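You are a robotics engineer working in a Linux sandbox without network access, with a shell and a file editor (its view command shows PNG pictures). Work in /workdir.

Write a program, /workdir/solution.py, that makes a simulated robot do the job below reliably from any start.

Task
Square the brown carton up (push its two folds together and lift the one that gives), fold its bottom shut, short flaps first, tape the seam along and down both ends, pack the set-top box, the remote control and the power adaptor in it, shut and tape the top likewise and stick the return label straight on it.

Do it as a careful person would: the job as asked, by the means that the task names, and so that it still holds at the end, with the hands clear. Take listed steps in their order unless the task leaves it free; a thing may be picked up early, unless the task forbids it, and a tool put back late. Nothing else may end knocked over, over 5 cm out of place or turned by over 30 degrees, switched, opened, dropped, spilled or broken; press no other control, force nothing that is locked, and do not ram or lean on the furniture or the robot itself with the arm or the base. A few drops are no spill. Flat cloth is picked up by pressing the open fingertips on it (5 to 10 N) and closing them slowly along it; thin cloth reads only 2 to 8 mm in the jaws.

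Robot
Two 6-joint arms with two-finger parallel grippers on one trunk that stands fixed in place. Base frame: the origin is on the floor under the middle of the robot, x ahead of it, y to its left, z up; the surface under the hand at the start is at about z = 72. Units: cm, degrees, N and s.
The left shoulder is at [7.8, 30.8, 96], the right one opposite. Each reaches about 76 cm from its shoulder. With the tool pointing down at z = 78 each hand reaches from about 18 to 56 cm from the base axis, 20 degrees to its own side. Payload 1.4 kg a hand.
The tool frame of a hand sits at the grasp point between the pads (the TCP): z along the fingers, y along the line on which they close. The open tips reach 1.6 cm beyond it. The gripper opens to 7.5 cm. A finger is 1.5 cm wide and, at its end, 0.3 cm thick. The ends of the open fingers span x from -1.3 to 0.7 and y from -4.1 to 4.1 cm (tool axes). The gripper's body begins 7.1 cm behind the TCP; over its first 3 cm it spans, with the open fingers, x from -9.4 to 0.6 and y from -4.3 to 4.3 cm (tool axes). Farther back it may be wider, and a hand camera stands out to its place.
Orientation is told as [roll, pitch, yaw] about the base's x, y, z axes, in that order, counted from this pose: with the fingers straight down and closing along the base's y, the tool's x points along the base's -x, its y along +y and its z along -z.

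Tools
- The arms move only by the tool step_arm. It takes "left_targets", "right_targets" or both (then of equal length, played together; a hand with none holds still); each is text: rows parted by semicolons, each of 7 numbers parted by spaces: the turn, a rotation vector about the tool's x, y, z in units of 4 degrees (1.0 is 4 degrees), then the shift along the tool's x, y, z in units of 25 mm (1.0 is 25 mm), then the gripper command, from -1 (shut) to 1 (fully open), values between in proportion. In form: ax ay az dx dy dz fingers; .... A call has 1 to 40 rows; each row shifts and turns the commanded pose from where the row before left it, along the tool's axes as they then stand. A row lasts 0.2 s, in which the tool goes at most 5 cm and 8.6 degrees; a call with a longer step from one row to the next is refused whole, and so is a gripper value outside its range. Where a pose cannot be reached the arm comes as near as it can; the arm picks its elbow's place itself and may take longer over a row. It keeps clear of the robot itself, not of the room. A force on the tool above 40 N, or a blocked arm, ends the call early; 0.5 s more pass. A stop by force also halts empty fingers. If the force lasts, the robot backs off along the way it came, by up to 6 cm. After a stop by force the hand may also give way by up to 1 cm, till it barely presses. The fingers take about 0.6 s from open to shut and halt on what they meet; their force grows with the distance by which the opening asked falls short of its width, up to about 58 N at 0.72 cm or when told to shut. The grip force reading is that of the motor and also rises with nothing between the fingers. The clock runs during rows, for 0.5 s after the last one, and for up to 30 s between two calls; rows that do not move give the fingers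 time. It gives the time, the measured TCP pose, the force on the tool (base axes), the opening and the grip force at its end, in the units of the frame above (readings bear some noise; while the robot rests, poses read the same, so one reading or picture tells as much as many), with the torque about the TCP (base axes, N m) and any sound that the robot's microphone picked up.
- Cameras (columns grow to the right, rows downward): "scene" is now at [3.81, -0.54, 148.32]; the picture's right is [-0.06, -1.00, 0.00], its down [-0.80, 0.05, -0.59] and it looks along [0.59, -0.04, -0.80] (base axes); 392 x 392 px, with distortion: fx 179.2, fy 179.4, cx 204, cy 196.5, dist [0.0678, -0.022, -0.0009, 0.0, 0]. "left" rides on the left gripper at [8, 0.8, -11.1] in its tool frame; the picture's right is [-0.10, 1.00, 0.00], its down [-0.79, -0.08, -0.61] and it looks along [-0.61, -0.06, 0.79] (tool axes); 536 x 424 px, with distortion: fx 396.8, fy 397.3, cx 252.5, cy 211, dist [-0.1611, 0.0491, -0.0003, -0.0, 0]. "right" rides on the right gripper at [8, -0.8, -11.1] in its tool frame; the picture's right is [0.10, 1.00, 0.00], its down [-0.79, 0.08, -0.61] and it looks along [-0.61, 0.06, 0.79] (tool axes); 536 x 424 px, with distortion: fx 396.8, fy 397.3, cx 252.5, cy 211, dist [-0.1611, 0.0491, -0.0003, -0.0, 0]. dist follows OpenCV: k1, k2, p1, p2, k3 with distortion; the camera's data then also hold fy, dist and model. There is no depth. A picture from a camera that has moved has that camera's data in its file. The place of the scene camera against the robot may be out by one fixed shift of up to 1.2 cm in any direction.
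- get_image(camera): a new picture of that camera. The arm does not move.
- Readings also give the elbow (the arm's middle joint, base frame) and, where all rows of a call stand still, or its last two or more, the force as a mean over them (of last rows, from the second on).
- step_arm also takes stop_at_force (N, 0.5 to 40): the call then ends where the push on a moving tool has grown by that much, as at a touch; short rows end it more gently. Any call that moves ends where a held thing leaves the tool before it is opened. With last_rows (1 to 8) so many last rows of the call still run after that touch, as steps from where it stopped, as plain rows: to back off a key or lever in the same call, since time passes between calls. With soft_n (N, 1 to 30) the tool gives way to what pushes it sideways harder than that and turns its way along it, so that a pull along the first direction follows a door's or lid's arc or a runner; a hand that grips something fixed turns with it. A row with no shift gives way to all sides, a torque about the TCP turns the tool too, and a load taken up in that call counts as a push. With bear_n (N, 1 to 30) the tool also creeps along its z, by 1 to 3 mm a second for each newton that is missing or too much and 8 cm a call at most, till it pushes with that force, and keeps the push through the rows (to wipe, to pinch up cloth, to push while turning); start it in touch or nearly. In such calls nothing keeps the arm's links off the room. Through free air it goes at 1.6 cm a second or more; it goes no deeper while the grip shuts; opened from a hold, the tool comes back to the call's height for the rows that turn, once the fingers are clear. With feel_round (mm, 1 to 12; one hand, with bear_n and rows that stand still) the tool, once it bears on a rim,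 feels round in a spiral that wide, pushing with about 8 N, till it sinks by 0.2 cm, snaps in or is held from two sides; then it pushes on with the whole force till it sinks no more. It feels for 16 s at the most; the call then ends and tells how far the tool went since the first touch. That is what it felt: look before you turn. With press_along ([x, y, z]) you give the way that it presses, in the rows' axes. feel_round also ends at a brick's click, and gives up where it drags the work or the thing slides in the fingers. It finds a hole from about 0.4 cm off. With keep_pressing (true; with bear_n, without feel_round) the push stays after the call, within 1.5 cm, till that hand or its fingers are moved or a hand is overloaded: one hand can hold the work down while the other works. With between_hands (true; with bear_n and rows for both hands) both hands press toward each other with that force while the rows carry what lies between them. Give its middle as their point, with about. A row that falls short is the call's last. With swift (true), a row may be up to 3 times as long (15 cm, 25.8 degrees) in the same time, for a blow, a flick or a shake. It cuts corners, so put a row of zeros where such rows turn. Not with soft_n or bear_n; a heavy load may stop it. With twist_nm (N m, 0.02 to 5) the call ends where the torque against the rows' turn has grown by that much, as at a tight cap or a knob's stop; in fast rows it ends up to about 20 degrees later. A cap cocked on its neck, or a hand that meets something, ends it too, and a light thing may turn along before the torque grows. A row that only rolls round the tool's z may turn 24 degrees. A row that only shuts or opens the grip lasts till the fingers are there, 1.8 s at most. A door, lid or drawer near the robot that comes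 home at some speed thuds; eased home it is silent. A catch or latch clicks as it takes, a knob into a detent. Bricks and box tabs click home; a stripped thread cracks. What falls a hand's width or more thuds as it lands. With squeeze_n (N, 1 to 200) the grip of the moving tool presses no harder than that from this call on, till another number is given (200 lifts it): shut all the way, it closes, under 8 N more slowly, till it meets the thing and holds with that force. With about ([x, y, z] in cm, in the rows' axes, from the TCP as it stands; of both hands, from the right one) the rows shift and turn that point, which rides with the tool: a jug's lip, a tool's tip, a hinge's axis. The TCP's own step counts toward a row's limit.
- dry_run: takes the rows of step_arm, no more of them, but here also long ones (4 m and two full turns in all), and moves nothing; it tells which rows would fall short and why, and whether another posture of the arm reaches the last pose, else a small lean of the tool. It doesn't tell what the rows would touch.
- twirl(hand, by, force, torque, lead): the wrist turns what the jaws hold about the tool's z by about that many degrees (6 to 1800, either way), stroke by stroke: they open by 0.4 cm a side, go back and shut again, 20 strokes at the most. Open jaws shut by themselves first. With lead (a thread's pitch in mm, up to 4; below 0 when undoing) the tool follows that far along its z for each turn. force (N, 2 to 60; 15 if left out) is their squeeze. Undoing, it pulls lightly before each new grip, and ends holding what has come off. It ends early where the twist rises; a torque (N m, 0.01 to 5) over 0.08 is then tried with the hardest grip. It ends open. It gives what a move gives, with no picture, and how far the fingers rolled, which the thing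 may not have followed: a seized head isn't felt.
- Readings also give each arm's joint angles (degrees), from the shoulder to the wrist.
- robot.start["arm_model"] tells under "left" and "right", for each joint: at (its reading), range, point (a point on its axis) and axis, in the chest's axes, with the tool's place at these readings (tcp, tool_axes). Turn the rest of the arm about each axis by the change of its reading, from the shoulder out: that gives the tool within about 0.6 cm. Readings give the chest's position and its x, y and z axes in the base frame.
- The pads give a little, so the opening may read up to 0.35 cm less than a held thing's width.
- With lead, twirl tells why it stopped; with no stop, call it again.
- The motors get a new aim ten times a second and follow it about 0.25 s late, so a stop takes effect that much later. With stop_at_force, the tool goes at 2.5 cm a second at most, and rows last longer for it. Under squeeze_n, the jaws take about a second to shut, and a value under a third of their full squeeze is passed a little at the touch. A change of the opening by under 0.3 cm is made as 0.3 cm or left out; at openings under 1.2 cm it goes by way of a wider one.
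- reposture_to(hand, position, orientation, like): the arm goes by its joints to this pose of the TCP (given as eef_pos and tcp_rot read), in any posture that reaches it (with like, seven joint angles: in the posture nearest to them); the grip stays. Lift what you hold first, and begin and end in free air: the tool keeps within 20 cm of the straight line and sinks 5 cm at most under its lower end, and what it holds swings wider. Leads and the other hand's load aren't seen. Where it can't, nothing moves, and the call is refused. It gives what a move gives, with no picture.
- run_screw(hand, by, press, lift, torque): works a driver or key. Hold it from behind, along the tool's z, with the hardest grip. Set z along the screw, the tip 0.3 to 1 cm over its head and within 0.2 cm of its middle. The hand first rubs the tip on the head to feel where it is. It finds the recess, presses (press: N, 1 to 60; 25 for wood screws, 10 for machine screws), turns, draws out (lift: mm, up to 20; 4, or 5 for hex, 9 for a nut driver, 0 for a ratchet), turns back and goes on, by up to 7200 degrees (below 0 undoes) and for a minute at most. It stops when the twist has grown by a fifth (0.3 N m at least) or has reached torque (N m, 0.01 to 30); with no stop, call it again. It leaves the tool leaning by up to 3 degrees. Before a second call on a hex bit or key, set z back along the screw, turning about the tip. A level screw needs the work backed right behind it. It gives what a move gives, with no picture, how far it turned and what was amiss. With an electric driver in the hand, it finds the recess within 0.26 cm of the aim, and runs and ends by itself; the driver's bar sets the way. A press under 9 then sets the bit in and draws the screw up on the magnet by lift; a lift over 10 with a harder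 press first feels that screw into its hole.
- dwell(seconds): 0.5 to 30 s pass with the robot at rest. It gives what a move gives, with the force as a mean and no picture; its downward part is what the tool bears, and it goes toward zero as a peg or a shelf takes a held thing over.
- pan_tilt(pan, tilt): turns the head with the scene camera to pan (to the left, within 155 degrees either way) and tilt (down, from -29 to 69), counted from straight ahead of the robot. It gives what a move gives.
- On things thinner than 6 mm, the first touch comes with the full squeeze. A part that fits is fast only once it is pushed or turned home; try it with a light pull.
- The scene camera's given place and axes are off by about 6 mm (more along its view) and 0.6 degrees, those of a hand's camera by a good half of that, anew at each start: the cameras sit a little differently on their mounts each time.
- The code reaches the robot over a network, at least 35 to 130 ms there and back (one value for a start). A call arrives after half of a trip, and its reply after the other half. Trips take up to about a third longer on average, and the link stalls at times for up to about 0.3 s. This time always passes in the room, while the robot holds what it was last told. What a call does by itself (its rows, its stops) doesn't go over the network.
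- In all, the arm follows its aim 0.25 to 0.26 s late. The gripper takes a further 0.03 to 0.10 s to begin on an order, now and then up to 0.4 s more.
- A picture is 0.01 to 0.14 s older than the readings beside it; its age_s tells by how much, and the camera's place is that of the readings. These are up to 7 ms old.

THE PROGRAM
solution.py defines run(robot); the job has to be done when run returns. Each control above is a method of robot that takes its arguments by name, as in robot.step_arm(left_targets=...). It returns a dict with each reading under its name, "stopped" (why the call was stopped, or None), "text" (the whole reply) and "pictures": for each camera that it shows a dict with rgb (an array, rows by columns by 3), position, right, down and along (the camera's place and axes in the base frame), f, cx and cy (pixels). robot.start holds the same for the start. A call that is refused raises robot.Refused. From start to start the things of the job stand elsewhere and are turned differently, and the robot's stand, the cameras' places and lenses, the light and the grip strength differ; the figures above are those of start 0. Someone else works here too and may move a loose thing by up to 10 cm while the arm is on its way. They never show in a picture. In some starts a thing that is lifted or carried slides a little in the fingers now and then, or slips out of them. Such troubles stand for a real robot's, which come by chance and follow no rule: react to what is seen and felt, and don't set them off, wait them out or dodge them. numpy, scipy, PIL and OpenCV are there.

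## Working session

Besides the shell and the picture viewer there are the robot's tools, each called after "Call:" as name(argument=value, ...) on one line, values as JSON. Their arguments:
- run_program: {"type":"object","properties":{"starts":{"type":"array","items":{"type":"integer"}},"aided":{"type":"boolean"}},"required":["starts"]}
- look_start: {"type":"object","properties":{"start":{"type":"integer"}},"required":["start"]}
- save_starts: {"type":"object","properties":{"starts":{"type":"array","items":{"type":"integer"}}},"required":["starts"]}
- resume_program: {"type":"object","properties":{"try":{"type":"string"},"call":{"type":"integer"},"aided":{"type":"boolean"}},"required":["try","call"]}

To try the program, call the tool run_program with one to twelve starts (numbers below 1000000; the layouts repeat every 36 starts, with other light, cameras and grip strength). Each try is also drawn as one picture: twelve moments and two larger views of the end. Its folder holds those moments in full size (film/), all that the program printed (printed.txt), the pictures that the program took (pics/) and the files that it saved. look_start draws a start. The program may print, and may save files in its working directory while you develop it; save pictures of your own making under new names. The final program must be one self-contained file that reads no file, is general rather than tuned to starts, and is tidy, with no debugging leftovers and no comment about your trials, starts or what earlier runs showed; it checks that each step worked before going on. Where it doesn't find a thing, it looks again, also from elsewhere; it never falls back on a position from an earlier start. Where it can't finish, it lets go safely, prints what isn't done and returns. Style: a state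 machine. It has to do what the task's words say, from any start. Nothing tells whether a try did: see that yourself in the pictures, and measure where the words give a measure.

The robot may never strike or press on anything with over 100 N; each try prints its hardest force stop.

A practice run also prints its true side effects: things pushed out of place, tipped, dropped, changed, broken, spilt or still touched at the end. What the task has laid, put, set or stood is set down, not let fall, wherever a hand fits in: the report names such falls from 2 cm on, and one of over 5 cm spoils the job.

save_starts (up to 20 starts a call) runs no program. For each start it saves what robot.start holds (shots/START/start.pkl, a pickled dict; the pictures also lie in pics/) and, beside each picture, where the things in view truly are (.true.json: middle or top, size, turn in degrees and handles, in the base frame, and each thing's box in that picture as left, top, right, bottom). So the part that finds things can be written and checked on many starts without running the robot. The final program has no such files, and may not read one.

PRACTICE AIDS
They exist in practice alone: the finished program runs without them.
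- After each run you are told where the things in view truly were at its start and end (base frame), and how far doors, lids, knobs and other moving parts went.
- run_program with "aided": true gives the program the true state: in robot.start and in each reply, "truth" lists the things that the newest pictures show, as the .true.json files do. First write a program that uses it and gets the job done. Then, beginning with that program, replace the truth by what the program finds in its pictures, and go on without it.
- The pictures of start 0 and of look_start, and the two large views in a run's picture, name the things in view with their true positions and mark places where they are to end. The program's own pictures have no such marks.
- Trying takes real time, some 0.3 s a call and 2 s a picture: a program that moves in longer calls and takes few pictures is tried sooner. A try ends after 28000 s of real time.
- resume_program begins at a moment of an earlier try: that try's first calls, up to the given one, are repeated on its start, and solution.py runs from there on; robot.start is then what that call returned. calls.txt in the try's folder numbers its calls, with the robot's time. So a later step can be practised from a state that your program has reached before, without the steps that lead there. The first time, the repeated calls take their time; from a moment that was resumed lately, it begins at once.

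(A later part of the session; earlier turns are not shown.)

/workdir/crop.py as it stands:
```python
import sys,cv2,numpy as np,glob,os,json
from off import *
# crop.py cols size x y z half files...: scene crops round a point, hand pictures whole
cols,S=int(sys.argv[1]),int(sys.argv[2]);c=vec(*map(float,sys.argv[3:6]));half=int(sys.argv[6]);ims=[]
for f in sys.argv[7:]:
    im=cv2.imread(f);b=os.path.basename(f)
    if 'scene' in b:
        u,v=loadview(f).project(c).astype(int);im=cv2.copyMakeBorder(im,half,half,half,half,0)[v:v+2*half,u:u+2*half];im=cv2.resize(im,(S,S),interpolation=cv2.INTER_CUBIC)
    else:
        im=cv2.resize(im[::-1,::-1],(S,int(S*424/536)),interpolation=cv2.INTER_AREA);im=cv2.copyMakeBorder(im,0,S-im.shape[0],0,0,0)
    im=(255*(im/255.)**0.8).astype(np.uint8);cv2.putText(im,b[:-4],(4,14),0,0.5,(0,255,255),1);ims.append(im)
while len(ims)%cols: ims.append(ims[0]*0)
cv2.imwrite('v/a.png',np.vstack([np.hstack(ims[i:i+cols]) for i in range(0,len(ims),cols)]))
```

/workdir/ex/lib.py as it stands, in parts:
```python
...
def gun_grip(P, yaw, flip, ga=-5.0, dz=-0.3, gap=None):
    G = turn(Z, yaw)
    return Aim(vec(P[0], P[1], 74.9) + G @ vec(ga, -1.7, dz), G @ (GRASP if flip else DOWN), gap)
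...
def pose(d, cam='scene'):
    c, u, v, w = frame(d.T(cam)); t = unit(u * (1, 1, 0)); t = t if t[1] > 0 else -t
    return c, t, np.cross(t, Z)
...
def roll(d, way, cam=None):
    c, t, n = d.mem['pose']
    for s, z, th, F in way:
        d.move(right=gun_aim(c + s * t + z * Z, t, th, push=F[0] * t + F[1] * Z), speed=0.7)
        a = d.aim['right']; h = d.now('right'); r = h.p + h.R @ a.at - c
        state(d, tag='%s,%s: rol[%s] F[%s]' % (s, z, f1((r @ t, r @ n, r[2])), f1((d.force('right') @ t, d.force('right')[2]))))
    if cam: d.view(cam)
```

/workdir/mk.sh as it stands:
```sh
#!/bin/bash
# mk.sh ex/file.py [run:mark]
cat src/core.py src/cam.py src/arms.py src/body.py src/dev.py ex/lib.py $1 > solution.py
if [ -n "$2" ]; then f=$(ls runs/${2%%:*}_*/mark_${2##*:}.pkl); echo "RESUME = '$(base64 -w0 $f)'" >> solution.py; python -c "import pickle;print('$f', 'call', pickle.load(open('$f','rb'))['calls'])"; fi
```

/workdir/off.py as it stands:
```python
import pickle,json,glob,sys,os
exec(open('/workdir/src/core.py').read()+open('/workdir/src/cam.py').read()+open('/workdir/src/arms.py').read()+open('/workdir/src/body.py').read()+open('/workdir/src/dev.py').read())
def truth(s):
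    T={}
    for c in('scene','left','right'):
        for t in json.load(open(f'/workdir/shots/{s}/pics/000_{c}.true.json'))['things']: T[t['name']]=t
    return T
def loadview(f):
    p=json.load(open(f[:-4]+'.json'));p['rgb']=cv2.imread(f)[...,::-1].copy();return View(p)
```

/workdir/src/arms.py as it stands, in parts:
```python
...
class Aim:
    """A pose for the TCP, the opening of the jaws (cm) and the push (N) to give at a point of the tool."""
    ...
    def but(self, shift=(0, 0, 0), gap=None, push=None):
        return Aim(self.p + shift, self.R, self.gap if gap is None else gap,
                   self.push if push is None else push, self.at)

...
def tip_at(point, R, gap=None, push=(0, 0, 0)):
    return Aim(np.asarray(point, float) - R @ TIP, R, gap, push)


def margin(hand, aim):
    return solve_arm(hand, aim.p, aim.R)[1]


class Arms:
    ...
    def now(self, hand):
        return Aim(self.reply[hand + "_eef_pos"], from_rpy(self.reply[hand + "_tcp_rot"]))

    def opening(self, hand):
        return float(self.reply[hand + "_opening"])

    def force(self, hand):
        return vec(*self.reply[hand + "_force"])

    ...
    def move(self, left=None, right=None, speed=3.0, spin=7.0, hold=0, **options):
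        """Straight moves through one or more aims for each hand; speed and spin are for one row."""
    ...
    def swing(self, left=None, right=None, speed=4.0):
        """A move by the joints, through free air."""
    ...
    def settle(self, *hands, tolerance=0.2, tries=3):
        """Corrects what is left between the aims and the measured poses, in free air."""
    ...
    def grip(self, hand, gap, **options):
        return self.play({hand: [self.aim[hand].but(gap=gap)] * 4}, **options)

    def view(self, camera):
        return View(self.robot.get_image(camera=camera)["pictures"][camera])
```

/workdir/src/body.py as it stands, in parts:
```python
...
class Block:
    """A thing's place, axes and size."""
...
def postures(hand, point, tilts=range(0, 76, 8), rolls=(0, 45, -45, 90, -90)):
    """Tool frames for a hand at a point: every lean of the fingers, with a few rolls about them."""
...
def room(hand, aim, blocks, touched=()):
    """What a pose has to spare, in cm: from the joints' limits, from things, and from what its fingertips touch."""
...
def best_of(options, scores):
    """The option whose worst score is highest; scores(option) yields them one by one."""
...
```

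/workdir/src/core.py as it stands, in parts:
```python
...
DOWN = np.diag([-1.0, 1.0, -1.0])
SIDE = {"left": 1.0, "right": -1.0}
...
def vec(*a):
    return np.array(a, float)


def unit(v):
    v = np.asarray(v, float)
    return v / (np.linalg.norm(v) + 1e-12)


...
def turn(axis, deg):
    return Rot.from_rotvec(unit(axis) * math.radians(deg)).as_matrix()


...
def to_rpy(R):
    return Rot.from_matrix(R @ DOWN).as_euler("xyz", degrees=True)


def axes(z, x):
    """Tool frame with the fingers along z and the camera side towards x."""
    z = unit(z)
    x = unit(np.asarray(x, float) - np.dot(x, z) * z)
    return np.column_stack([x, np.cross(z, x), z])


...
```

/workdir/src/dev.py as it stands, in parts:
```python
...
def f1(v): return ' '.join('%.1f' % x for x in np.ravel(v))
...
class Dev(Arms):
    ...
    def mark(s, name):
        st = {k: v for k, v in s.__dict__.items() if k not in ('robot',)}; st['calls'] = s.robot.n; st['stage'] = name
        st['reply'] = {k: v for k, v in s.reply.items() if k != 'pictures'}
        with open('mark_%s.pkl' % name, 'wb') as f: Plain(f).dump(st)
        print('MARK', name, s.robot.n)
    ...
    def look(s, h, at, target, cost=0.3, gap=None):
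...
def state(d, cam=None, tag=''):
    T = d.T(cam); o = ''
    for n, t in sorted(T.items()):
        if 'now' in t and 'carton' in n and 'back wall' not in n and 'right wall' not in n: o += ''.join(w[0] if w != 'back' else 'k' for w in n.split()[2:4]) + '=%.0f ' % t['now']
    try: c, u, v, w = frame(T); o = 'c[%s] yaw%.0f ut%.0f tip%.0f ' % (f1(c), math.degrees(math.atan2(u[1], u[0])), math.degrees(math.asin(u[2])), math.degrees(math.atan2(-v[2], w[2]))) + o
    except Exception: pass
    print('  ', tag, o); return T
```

View /workdir/v/a.png

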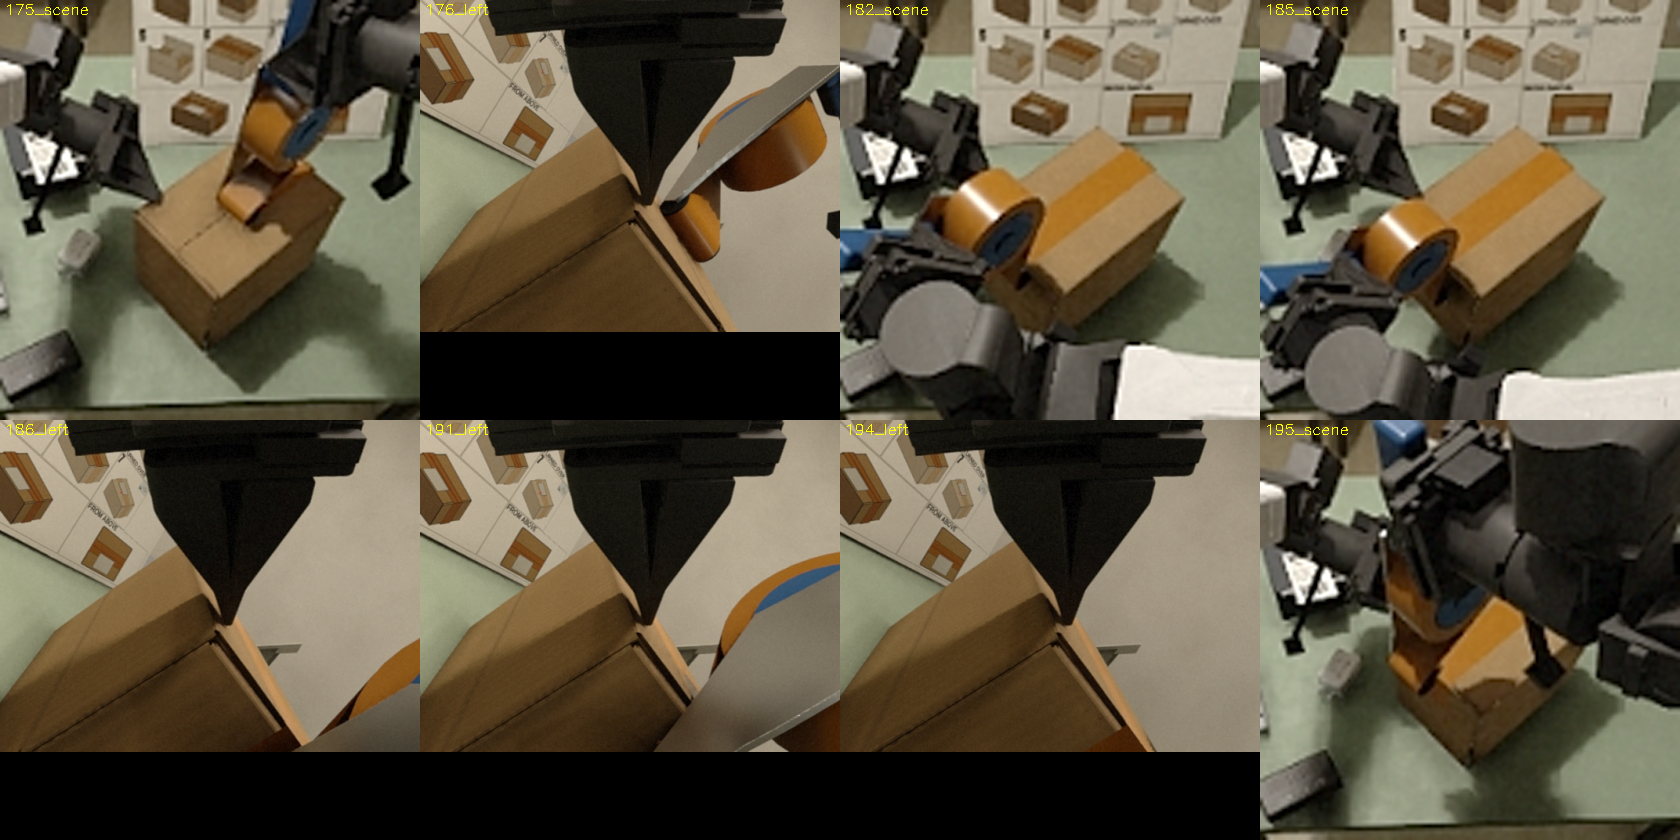

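```bash
cd /workdir; cat >> ex/lib.py <<'EOF'
def things(d):
    T = d.T('scene'); d.mem.setdefault('things', {})
    for k in ('set-top box', 'remote control', 'power adaptor', 'label feeder', 'blue tape gun'):
        if k in T: d.mem['things'][k] = Block(T[k]['centre'], turn(Z, T[k]['yaw']), T[k]['size'])
    return list(d.mem['things'].values()) + [Block((50, -10, 62), np.eye(3), (200, 200, 20))]
def lead(d, spots, F=4, top=97):
    """clamp the end walls at the first spot (point, psi) and lead the carton through the others"""
    p0 = spots[0][1]; Rs = {}; B = things(d)
    def hand(h, R, k, half, F=0):
        c, p = spots[k]; o = SIDE[h] * turn(Z, p) @ X
        return tip_at(c + half * o, turn(Z, p - p0) @ R, 0, push=-F * o)
    slab = lambda k: [Block((*spots[k][0][:2], (72 + top) / 2), turn(Z, spots[k][1]), (22.2, 40, top - 72))]
    tests = [(k, 11.6, 0) for k in range(len(spots))] + [(k, 14, u) for k in (0, -1) for u in (0, 8)]
    for h in SIDE:
        Rs[h], sc = best_of(postures(h, spots[0][0] + 11 * SIDE[h] * turn(Z, p0) @ X), lambda R: (room(h, hand(h, R, k, half).but(up * Z), B, slab(k)) for k, half, up in tests))
        print(h, 'room %.1f' % sc, f1(to_rpy(Rs[h])), end=' ')
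    both = lambda *a: [hand(h, Rs[h], *a) for h in SIDE]
    d.swing(*[h.but(10 * Z) for h in both(0, 16)]); d.move(*both(0, 14)); d.settle('left', 'right')
    d.move(*both(0, 11.3, F), speed=0.7, hold=2); state(d)
    for k in range(1, len(spots)):
        d.move(*both(k, 11.3, F), speed=1.5, spin=4); state(d, tag=k)
    d.move(*map(list, zip(both(-1, 11.3), both(-1, 14), [h.but(10 * Z) for h in both(-1, 16)])), speed=1.5); state(d, 'scene')
def tumble(d, near, height, far, beyond, to, psi):
    c, t, n = pose(d); p0 = math.degrees(math.atan2(t[1], t[0])); c = vec(c[0], c[1], 72); to = vec(*to, 72)
    spots = [(c - near * n + height * Z, p0)]; t = turn(Z, psi) @ X; n = np.cross(t, Z)
    if abs(psi - p0) > 8: spots.append((c - near * n + height * Z, psi))
    edge0, edge1 = c + far * n, to - beyond * n
    for a in (20, 40, 55, 70, 80, 92):
        spots.append((edge0 + min(1, a / 40) * (edge1 - edge0) + turn(t, a) @ (height * Z - (near + far) * n) - 0.3 * (a > 50) * Z, psi))
    lead(d, spots)
def putgun(d, at=(49, -50), yaw=42):
    a = gun_grip(at, yaw, 1)
    d.swing(right=a.but(14 * Z)); d.settle('right'); d.move(right=a, speed=1.5); d.load.pop('right'); d.grip('right', 6); d.move(right=a.but(12 * Z))
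EOF
cat > ex/t4.py <<'EOF'
def run(robot):
    d = Dev(robot); c, t, n = d.mem['pose']
    roll(d, ((12.4, 0, 42, (-4, 0)), (12.4, 0, 37, (-4, 0)), (12.6, 0, 37, (0, 0)), (15, 0.5, 37, (0, 0)), (15, 12, 20, (0, 0)), (-5, 12, 0, (0, 0))))
    a = d.aim['left']; d.move([a.but(push=(0, 0, 0)), a.but(4 * Z + 2 * n, push=(0, 0, 0))], speed=1)
    putgun(d)
    d.swing(d.look('left', c + 32 * t + 12 * Z, c + 11 * t + 2 * Z, gap=7.5), d.look('right', c - 25 * t - 14 * n + 8 * Z, c - 11 * t + 2 * Z, gap=7.5)); d.view('left'); d.view('right'); d.mark('taped')
    d.move(d.aim['left'].but(5 * Z), d.aim['right'].but(8 * Z))
    tumble(d, 4.5, 9, 7.6, 12.4, (46, -15), 92); d.mark('lying')
    tumble(d, 3.5, 4.2, 5.2, 7.6, (44, -15), 92); d.mark('upright')
EOF
./mk.sh ex/t4.py 033:wall
```

```text
runs/033_start14/mark_wall.pkl call 157
```

Call:
resume_program(try="033_start14", call=157, aided=true)

```text
start 14: the program ran to its end; ended at 339 s after 45 calls; force stops 0; side effects: none; picture: runs/034_start14/film.png
truly, at the start (base frame, cm): brown carton middle [41.0, -13.4, 72.2], turned -88.0 degrees; set-top box middle [30.5, 11.8, 73.4], turned 117.0 degrees; brown carton inside top [36.8, -13.5, 79.8], turned -88.0 degrees; remote control middle [44.9, 20.1, 73.0], turned 17.0 degrees; power adaptor middle [47.5, 6.9, 73.5], turned 150.0 degrees; return label middle [62.3, 10.9, 79.5], turned -73.0 degrees; brown carton front bottom flap middle [32.3, -13.7, 72.2], turned to 0.0 degrees (shut 90.0, open 0.0); brown carton left bottom flap middle [32.6, -10.2, 72.8], turned to 0.0 degrees (shut 90.0, open 0.0); brown carton left wall middle [40.8, -9.9, 72.8], turned to 2.0 degrees (shut 90.0, open 0.0); brown carton back bottom flap middle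 [32.9, -28.7, 73.1], turned to 0.0 degrees (shut 90.0, open 0.0); brown carton back wall middle [41.6, -28.4, 73.1], turned to 178.0 degrees (shut 90.0, open 0.0); brown carton front top flap middle [49.6, -13.0, 72.2], turned to 0.0 degrees (shut 90.0, open 0.0); brown carton left top flap middle [49.1, -9.5, 72.8], turned to 0.0 degrees (shut 90.0, open 0.0); brown carton back top flap middle [50.2, -28.0, 73.1], turned to 0.0 degrees (shut 90.0, open 0.0); blue tape gun middle [51.7, -46.1, 74.9], turned -2.0 degrees; label feeder middle [65.4, 11.8, 75.7], turned -73.0 degrees
truly, at the end (base frame, cm): brown carton middle [44.3, -14.2, 87.5], turned -88.0 degrees; set-top box middle [30.5, 11.8, 73.4], turned 117.0 degrees; remote control middle [44.9, 20.1, 73.0], turned 17.0 degrees; power adaptor middle [47.5, 6.9, 73.5], turned 150.0 degrees; return label middle [62.3, 10.9, 79.5], turned -73.0 degrees; brown carton left wall middle [43.9, -3.2, 79.8], turned to 88.7 degrees (shut 90.0, open 0.0); brown carton left top flap middle [35.6, -3.6, 79.8], turned to 1.0 degrees (shut 90.0, open 0.0); brown carton right top flap middle [36.5, -25.8, 79.9], turned to 1.5 degrees (shut 90.0, open 0.0); brown carton right wall middle [44.8, -25.6, 79.9], turned to 88.7 degrees (shut 90.0, open 0.0); brown carton left bottom flap middle [48.4, -6.9, 79.9], turned to 89.8 degrees (shut 90.0, open 0.0); brown carton front top flap middle [35.7, -14.6, 87.6], turned to -0.1 degrees (shut 90.0, open 0.0); brown carton front bottom flap middle [49.1, -14.1, 83.7], turned to 90.1 degrees (shut 90.0, open 0.0); blue tape gun middle [49.1, -50.1, 74.9], turned 41.0 degrees; brown carton back bottom flap middle [49.1, -14.4, 76.0], turned to 90.1 degrees (shut 90.0, open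 0.0); brown carton back wall middle [44.3, -14.6, 72.2], turned to 91.3 degrees (shut 90.0, open 0.0); brown carton back top flap middle [35.7, -14.9, 72.3], turned to 1.2 degrees (shut 90.0, open 0.0)
truly, parts that move: brown carton front bottom flap turns from 90 (shut) to 0 (open) degrees: 0 at the start, 0 to 90.3 on the way, 90.1 at the end; brown carton left bottom flap turns from 90 (shut) to 0 (open) degrees: 0 at the start, 0 to 90.1 on the way, 89.8 at the end; brown carton left wall turns from 90 (shut) to 0 (open) degrees: 2 at the start, 2 to 88.8 on the way, 88.7 at the end; brown carton back bottom flap turns from 90 (shut) to 0 (open) degrees: 0 at the start, 0 to 90.3 on the way, 90.1 at the end; brown carton back wall turns from 90 (shut) to 0 (open) degrees: 178 at the start, 91.2 to 178 on the way, 91.3 at the end; brown carton front top flap turns from 90 (shut) to 0 (open) degrees: 0 at the start, -1.1 to 1.4 on the way, -0.1 at the end; brown carton left top flap turns from 90 (shut) to 0 (open) degrees: 0 at the start, 0 to 1.1 on the way, 1 at the end; brown carton back top flap turns from 90 (shut) to 0 (open) degrees: 0 at the start, 0 to 2.6 on the way, 1.2 at the end
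90 kt=0 fb=90 ft=1 lb=90 lt=1 lw=89 rb=90 
   15,0.5: rol[14.7 -0.2 0.2] F[-2.5 -5.3] c[45.4 -14.8 84.4] yaw-49 ut0 tip90 kb=90 kt=0 fb=90 ft=1 lb=90 lt=1 lw=89 rb=90 
   15,12: rol[14.8 -0.1 11.8] F[-1.8 -10.4] c[45.4 -14.8 84.4] yaw-49 ut0 tip90 kb=90 kt=0 fb=90 ft=1 lb=90 lt=1 lw=89 rb=90 
   -5,12: rol[-5.1 -0.1 11.5] F[3.2 -8.6] c[45.4 -14.8 84.4] yaw-49 ut0 tip90 kb=90 kt=0 fb=90 ft=1 lb=90 lt=1 lw=89 rb=90 
MARK taped 172
left room 2.5 -45.4 -17.6 41.0 right room -0.1 42.9 -53.2 28.4 STOP None ["left hand out of reach, approached as far as the arm can: row 4 (row 4: the arm would meet the robot's body; short by 1.5 cm and 0.0 degrees)"]
    c[44.4 -14.6 84.5] yaw-43 ut1 tip90 kb=90 kt=0 fb=90 ft=0 lb=90 lt=1 lw=89 rb=90 rt=3 
   1 c[44.2 -14.5 84.6] yaw-90 ut0 tip92 kb=90 kt=0 fb=90 ft=-0 lb=90 lt=1 lw=89 rb=90 rt=3 
   2 c[40.3 -14.7 86.4] yaw-89 ut-1 tip110 kb=90 kt=0 fb=90 ft=-0 lb=90 lt=1 lw=89 rb=90 rt=3 
STOP None ["right hand out of reach, approached as far as the arm can: row 1 (row 1: the arm would meet the robot's body; short by 1.0 cm and 0.0 degrees)"]
   3 c[40.0 -14.5 86.7] yaw-87 ut-2 tip112 kb=90 kt=0 fb=90 ft=-0 lb=90 lt=1 lw=89 rb=90 rt=3 
   4 c[40.5 -15.0 87.3] yaw-88 ut-4 tip127 kb=90 kt=0 fb=90 ft=-0 lb=90 lt=1 lw=89 rb=90 rt=4 
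   5 c[44.8 -14.3 85.9] yaw-87 ut-1 tip140 kb=90 kt=3 fb=90 ft=-0 lb=90 lt=1 lw=89 rb=90 rt=4 
   6 c[47.5 -14.2 84.4] yaw-86 ut0 tip152 kb=90 kt=3 fb=90 ft=-0 lb=90 lt=1 lw=89 rb=90 rt=4 
   7 c[48.8 -14.2 79.9] yaw-85 ut0 tip179 kb=90 kt=1 fb=90 ft=-0 lb=90 lt=1 lw=89 rb=90 rt=10 
    c[48.8 -14.2 79.8] yaw-85 ut0 tip-180 kb=90 kt=1 fb=90 ft=-0 lb=90 lt=1 lw=89 rb=90 rt=1 
MARK lying 187
left room 2.5 -47.6 -6.7 6.8 right room 2.3 43.9 -21.8 -2.4     c[49.1 -13.6 79.8] yaw-85 ut0 tip-180 kb=90 kt=1 fb=90 ft=-0 lb=90 lt=1 lw=89 rb=90 rt=2 
   1 c[42.5 -14.3 79.8] yaw-89 ut0 tip-180 kb=90 kt=1 fb=90 ft=-0 lb=90 lt=1 lw=89 rb=90 rt=2 
   2 c[36.5 -15.0 79.8] yaw-90 ut0 tip180 kb=90 kt=1 fb=90 ft=-0 lb=90 lt=1 lw=89 rb=90 rt=2 
   3 c[38.5 -14.8 79.9] yaw-89 ut0 tip-179 kb=90 kt=1 fb=90 ft=-0 lb=90 lt=1 lw=89 rb=90 rt=2 
   4 c[41.1 -14.6 79.9] yaw-88 ut0 tip-179 kb=90 kt=1 fb=90 ft=-0 lb=90 lt=1 lw=89 rb=90 rt=2 
   5 c[42.8 -14.5 79.8] yaw-88 ut0 tip-180 kb=90 kt=1 fb=90 ft=-0 lb=90 lt=1 lw=89 rb=90 rt=2 
   6 c[44.2 -14.4 79.8] yaw-88 ut0 tip-180 kb=90 kt=1 fb=90 ft=-0 lb=90 lt=1 lw=89 rb=90 rt=2 
    c[44.3 -14.4 79.8] yaw-88 ut0 tip-180 kb=90 fb=90 ft=-0 lb=90 lt=1 lw=89 rb=90 rt=2 
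MARK upright 202
```

```bash
cd /workdir; python crop.py 3 480 42 -15 80 55 $(ls runs/034_start14/pics/*.png | tail -9 | head -2) $(ls runs/034_start14/pics/*.png | tail -1);  ls runs/034_start14/pics/*.png | tail -10 | xargs -n1 basename | tr '\n' ' '
```

```text
189_left.png 205_left.png 206_right.png 208_scene.png 209_scene.png 222_scene.png 223_scene.png 224_scene.png 238_scene.png 
```

View /workdir/v/a.png

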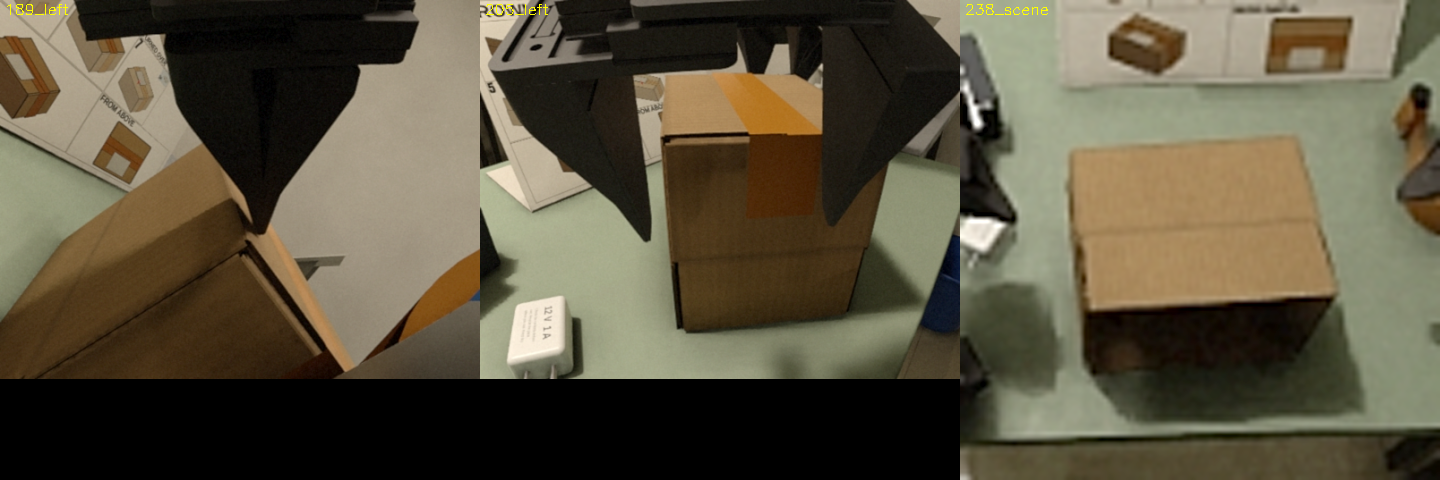

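```bash
cd /workdir; python - <<'EOF'
s=open('ex/lib.py').read()
s=s.replace("d.move(*both(k, 11.3, F), speed=1.5, spin=4); state(d, tag=k)","d.move(*both(k, 11.3, F), speed=1.5, spin=4); state(d, tag='%d %s' % (k, ' | '.join(f1(d.now(h).tip - spots[k][0]) for h in SIDE)))")
s=s.replace("def tumble(d, near, height, far, beyond, to, psi):","def tumble(d, near, height, far, beyond, to, psi, F=4):").replace("    lead(d, spots)","    lead(d, spots, F)")
open('ex/lib.py','w').write(s)
EOF
cat > ex/t5.py <<'EOF'
def run(robot):
    d = Dev(robot)
    tumble(d, 3.0, 4.5, 5.2, 7.6, (44, -15), 92, 7); d.mark('upright')
EOF
./mk.sh ex/t5.py 034:lying
```

```text
runs/034_start14/mark_lying.pkl call 187
```

Call:
resume_program(try="034_start14", call=187, aided=true)

```text
start 14: the program ran to its end; ended at 341 s after 16 calls; force stops 0; side effects: none; picture: runs/035_start14/film.png
truly, at the start (base frame, cm): brown carton middle [41.0, -13.4, 72.2], turned -88.0 degrees; set-top box middle [30.5, 11.8, 73.4], turned 117.0 degrees; brown carton inside top [36.8, -13.5, 79.8], turned -88.0 degrees; remote control middle [44.9, 20.1, 73.0], turned 17.0 degrees; power adaptor middle [47.5, 6.9, 73.5], turned 150.0 degrees; return label middle [62.3, 10.9, 79.5], turned -73.0 degrees; brown carton front bottom flap middle [32.3, -13.7, 72.2], turned to 0.0 degrees (shut 90.0, open 0.0); brown carton left bottom flap middle [32.6, -10.2, 72.8], turned to 0.0 degrees (shut 90.0, open 0.0); brown carton left wall middle [40.8, -9.9, 72.8], turned to 2.0 degrees (shut 90.0, open 0.0); brown carton back bottom flap middle [32.9, -28.7, 73.1], turned to 0.0 degrees (shut 90.0, open 0.0); brown carton back wall middle [41.6, -28.4, 73.1], turned to 178.0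 degrees (shut 90.0, open 0.0); brown carton front top flap middle [49.6, -13.0, 72.2], turned to 0.0 degrees (shut 90.0, open 0.0); brown carton left top flap middle [49.1, -9.5, 72.8], turned to 0.0 degrees (shut 90.0, open 0.0); brown carton back top flap middle [50.2, -28.0, 73.1], turned to 0.0 degrees (shut 90.0, open 0.0); blue tape gun middle [51.7, -46.1, 74.9], turned -2.0 degrees; label feeder middle [65.4, 11.8, 75.7], turned -73.0 degrees
truly, at the end (base frame, cm): brown carton middle [52.2, -14.4, 77.0], turned -89.0 degrees; set-top box middle [30.5, 11.8, 73.4], turned 117.0 degrees; remote control middle [44.9, 20.1, 73.0], turned 17.0 degrees; power adaptor middle [47.5, 6.9, 73.5], turned 150.0 degrees; return label middle [62.3, 10.9, 79.5], turned -73.0 degrees; brown carton left top flap middle [44.4, -3.5, 85.2], turned to 1.0 degrees (shut 90.0, open 0.0); brown carton right top flap middle [44.7, -25.7, 85.2], turned to 1.4 degrees (shut 90.0, open 0.0); brown carton left wall middle [44.4, -3.4, 77.0], turned to 88.8 degrees (shut 90.0, open 0.0); brown carton right wall middle [44.6, -25.8, 77.0], turned to 88.8 degrees (shut 90.0, open 0.0); brown carton back top flap middle [36.9, -14.9, 85.6], turned to 1.2 degrees (shut 90.0, open 0.0); brown carton left bottom flap middle [44.5, -7.3, 72.6], turned to 89.8 degrees (shut 90.0, open 0.0); brown carton right bottom flap middle [44.5, -22.0, 72.6], turned to 89.8 degrees (shut 90.0, open 0.0); brown carton front top flap middle [52.2, -14.4, 85.6], turned to -0.1 degrees (shut 90.0, open 0.0); brown carton back wall middle [36.8, -14.9, 77.0], turned to 91.2 degrees (shut 90.0, open 0.0); blue tape gun middle [49.1, -50.1, 74.9], turned 41.0 degrees; brown carton back bottom flap middle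 [40.7, -14.8, 72.2], turned to 90.1 degrees (shut 90.0, open 0.0)
truly, parts that move: brown carton front bottom flap turns from 90 (shut) to 0 (open) degrees: 0 at the start, 0 to 90.3 on the way, 90.1 at the end; brown carton left bottom flap turns from 90 (shut) to 0 (open) degrees: 0 at the start, 0 to 90 on the way, 89.8 at the end; brown carton left wall turns from 90 (shut) to 0 (open) degrees: 2 at the start, 2 to 88.8 on the way, 88.8 at the end; brown carton back bottom flap turns from 90 (shut) to 0 (open) degrees: 0 at the start, 0 to 90.3 on the way, 90.1 at the end; brown carton back wall turns from 90 (shut) to 0 (open) degrees: 178 at the start, 91.2 to 178 on the way, 91.2 at the end; brown carton front top flap turns from 90 (shut) to 0 (open) degrees: 0 at the start, -0.1 to 0.9 on the way, -0.1 at the end; brown carton left top flap turns from 90 (shut) to 0 (open) degrees: 0 at the start, 0 to 1.1 on the way, 1 at the end; brown carton back top flap turns from 90 (shut) to 0 (open) degrees: 0 at the start, 0 to 2.6 on the way, 1.2 at the end
left room 2.5 -47.6 -6.7 7.5 right room 2.4 52.1 -24.5 -5.2     c[49.3 -13.0 79.8] yaw-85 ut0 tip-180 kb=90 kt=1 fb=90 ft=-0 lb=90 lt=1 lw=89 rt=1 
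   1 0.2 10.9 0.6 | 0.3 -11.1 0.2 c[43.0 -13.8 80.8] yaw-89 ut1 tip-167 kb=90 kt=1 fb=90 ft=-0 lb=90 lt=1 lw=89 rt=1 
   2 0.5 10.8 0.8 | -0.4 -11.2 0.1 c[37.3 -14.7 81.2] yaw-91 ut0 tip-150 kb=90 kt=1 fb=90 ft=-0 lb=90 lt=1 lw=89 rt=1 
   3 0.1 10.8 0.9 | -0.1 -11.3 0.2 c[39.5 -14.6 81.2] yaw-90 ut0 tip-144 kb=90 kt=1 fb=90 ft=-0 lb=90 lt=1 lw=89 rt=1 
   4 0.2 10.8 1.2 | 0.3 -11.3 0.5 c[42.0 -14.5 80.6] yaw-89 ut0 tip-128 kb=90 kt=1 fb=90 ft=-0 lb=90 lt=1 lw=89 rt=1 
   5 0.4 10.7 1.2 | 0.6 -11.3 0.6 c[43.6 -14.5 79.9] yaw-89 ut0 tip-117 kb=90 kt=1 fb=90 ft=-0 lb=90 lt=1 lw=89 rt=1 
   6 0.4 10.7 1.2 | 0.8 -11.3 0.7 c[44.7 -14.4 77.6] yaw-89 ut1 tip-91 kb=90 kt=1 fb=90 ft=-0 lb=90 lt=1 lw=89 rt=1 
    c[44.5 -14.6 77.0] yaw-89 ut0 tip-90 kb=90 kt=1 ft=-0 lb=90 lt=1 lw=89 rb=90 rt=1 
MARK upright 203
```

```bash
cd /workdir; cat > ex/l1.py <<'EOF'
def lab(d, cam=None, tag=''):
    T = d.T(cam); n = d.now('left')
    print(tag, 'tip[%s] o%.2f F[%s]' % (f1(n.tip), d.opening('left'), f1(d.force('left'))), {k: v for k, v in T.get('return label', {}).items() if k in ('centre', 'yaw', 'tilt', 'size')})
def run(robot):
    d = Dev(robot); T = d.T('scene'); L = T['return label']; c, t, n = pose(d)
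    f = turn(Z, L['yaw'] + 90) @ X; end = vec(*L['centre']) - 5 * f
    z = unit(f - 0.2 * Z); R = max((axes(z, s * np.cross(Z, f)) for s in (1, -1)), key=lambda R: margin('left', tip_at(end, R)))
    a = tip_at(end + 1.7 * f, R, 3.0); print(margin('left', a), to_rpy(R))
    d.move(d.aim['left'].but(8 * Z)); d.swing(a.but(-6 * f + 6 * Z), Aim((30, -40, 97), DOWN)); d.move(a.but(-4 * f)); d.settle('left'); lab(d, 'left')
    d.move(a, speed=1); d.settle('left'); lab(d, 'left'); d.grip('left', 0); lab(d, 'left'); d.mark('pinch')
    for s in (1, 3, 6, 9, 12):
        d.move(a.but(-s * f + 0.1 * s * Z, gap=0), speed=0.7); lab(d, 'left' if s in (3, 12) else None, s)
    d.move(a.but(-12 * f + 16 * Z, gap=0)); lab(d, 'left'); d.view('scene'); d.mark('peeled')
EOF
./mk.sh ex/l1.py 034:taped
```

```text
runs/034_start14/mark_taped.pkl call 172
```

Call:
resume_program(try="034_start14", call=172, aided=true)

```text
start 14: the program ran to its end; ended at 319 s after 20 calls; force stops 0; side effects: rt label feed is still touched; rt label is still touched; picture: runs/036_start14/film.png
truly, at the start (base frame, cm): brown carton middle [41.0, -13.4, 72.2], turned -88.0 degrees; set-top box middle [30.5, 11.8, 73.4], turned 117.0 degrees; brown carton inside top [36.8, -13.5, 79.8], turned -88.0 degrees; remote control middle [44.9, 20.1, 73.0], turned 17.0 degrees; power adaptor middle [47.5, 6.9, 73.5], turned 150.0 degrees; return label middle [62.3, 10.9, 79.5], turned -73.0 degrees; brown carton front bottom flap middle [32.3, -13.7, 72.2], turned to 0.0 degrees (shut 90.0, open 0.0); brown carton left bottom flap middle [32.6, -10.2, 72.8], turned to 0.0 degrees (shut 90.0, open 0.0); brown carton left wall middle [40.8, -9.9, 72.8], turned to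 2.0 degrees (shut 90.0, open 0.0); brown carton back bottom flap middle [32.9, -28.7, 73.1], turned to 0.0 degrees (shut 90.0, open 0.0); brown carton back wall middle [41.6, -28.4, 73.1], turned to 178.0 degrees (shut 90.0, open 0.0); brown carton front top flap middle [49.6, -13.0, 72.2], turned to 0.0 degrees (shut 90.0, open 0.0); brown carton left top flap middle [49.1, -9.5, 72.8], turned to 0.0 degrees (shut 90.0, open 0.0); brown carton back top flap middle [50.2, -28.0, 73.1], turned to 0.0 degrees (shut 90.0, open 0.0); blue tape gun middle [51.7, -46.1, 74.9], turned -2.0 degrees; label feeder middle [65.4, 11.8, 75.7], turned -73.0 degrees
truly, at the end (base frame, cm): brown carton middle [51.2, -12.5, 87.5], turned 0.0 degrees; set-top box middle [30.5, 11.8, 73.4], turned 117.0 degrees; power adaptor middle [43.2, 6.5, 73.5], turned 137.0 degrees; return label middle [49.4, 7.6, 83.7], turned -82.0 degrees; label feeder middle [50.5, 8.5, 78.9], turned -82.0 degrees; brown carton front bottom flap middle [51.2, -7.7, 83.7], turned to 90.2 degrees (shut 90.0, open 0.0); brown carton left bottom flap middle [44.0, -8.1, 79.9], turned to 89.9 degrees (shut 90.0, open 0.0); brown carton back bottom flap middle [51.5, -7.7, 76.0], turned to 90.2 degrees (shut 90.0, open 0.0); brown carton left wall middle [40.2, -12.5, 79.8], turned to 88.8 degrees (shut 90.0, open 0.0); brown carton back wall middle [51.5, -12.5, 72.2], turned to 91.2 degrees (shut 90.0, open 0.0); brown carton right wall middle [62.5, -12.5, 79.9], turned to 88.8 degrees (shut 90.0, open 0.0); brown carton left top flap middle [40.2, -20.8, 79.8], turned to 1.0 degrees (shut 90.0, open 0.0); brown carton front top flap middle [51.2, -21.2, 87.5], turned to 0.5 degrees (shut 90.0, open 0.0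); blue tape gun middle [49.1, -50.1, 74.9], turned 41.0 degrees; brown carton back top flap middle [51.5, -21.2, 72.2], turned to 1.1 degrees (shut 90.0, open 0.0)
truly, parts that move: brown carton front bottom flap turns from 90 (shut) to 0 (open) degrees: 0 at the start, 0 to 90.3 on the way, 90.2 at the end; brown carton left bottom flap turns from 90 (shut) to 0 (open) degrees: 0 at the start, 0 to 90 on the way, 89.9 at the end; brown carton left wall turns from 90 (shut) to 0 (open) degrees: 2 at the start, 2 to 88.8 on the way, 88.8 at the end; brown carton back bottom flap turns from 90 (shut) to 0 (open) degrees: 0 at the start, 0 to 90.3 on the way, 90.2 at the end; brown carton back wall turns from 90 (shut) to 0 (open) degrees: 178 at the start, 91.2 to 178 on the way, 91.2 at the end; brown carton front top flap turns from 90 (shut) to 0 (open) degrees: 0 at the start, 0 to 0.9 on the way, 0.5 at the end; brown carton left top flap turns from 90 (shut) to 0 (open) degrees: 0 at the start, 0 to 1.1 on the way, 1 at the end; brown carton back top flap turns from 90 (shut) to 0 (open) degrees: 0 at the start, 0 to 2.9 on the way, 1.1 at the end
34.45919037499175 [ 78.69  -0.   -73.  ]
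 tip[55.4 8.8 79.5] o3.04 F[-1.5 1.8 2.4] {'centre': [62.3, 10.9, 79.5], 'size': [6.0, 10.0, 0.0], 'yaw': -73.0, 'tilt': 0}
 tip[59.1 9.9 79.5] o3.04 F[-4.1 3.7 3.4] {'centre': [62.3, 10.9, 79.5], 'size': [6.0, 10.0, 0.0], 'yaw': -73.0, 'tilt': 0}
 tip[59.3 9.8 80.2] o0.39 F[-4.4 2.5 1.6] {'centre': [62.2, 10.9, 79.6], 'size': [6.0, 10.0, 0.0], 'yaw': -73.0, 'tilt': 0}
MARK pinch 182
1 tip[59.0 9.5 80.3] o0.39 F[11.0 -2.3 -5.9] {'centre': [62.2, 10.9, 79.6], 'size': [6.0, 10.0, 0.0], 'yaw': -73.0, 'tilt': 0}
3 tip[58.1 9.5 80.3] o0.39 F[14.4 0.5 -4.8] {'centre': [61.3, 10.9, 79.7], 'size': [6.0, 10.0, 0.0], 'yaw': -75.0, 'tilt': 0}
6 tip[55.0 8.8 80.3] o0.39 F[12.8 0.5 -4.9] {'centre': [58.2, 10.3, 79.8], 'size': [6.0, 10.0, 0.0], 'yaw': -74.0, 'tilt': 0}
9 tip[52.0 8.1 80.2] o0.43 F[14.4 0.1 -7.2] {'centre': [55.3, 9.6, 79.9], 'size': [6.0, 10.0, 0.0], 'yaw': -73.0, 'tilt': 0}
12 tip[48.9 7.3 80.2] o0.43 F[11.4 2.1 -7.1] {'centre': [52.2, 8.8, 79.9], 'size': [6.0, 10.0, 0.0], 'yaw': -73.0, 'tilt': 0}
 tip[46.6 6.6 86.0] o0.31 F[5.9 -5.1 -22.1] {'centre': [49.4, 7.6, 83.7], 'size': [6.0, 10.0, 0.0], 'yaw': -82.0, 'tilt': 28}
MARK peeled 192
```

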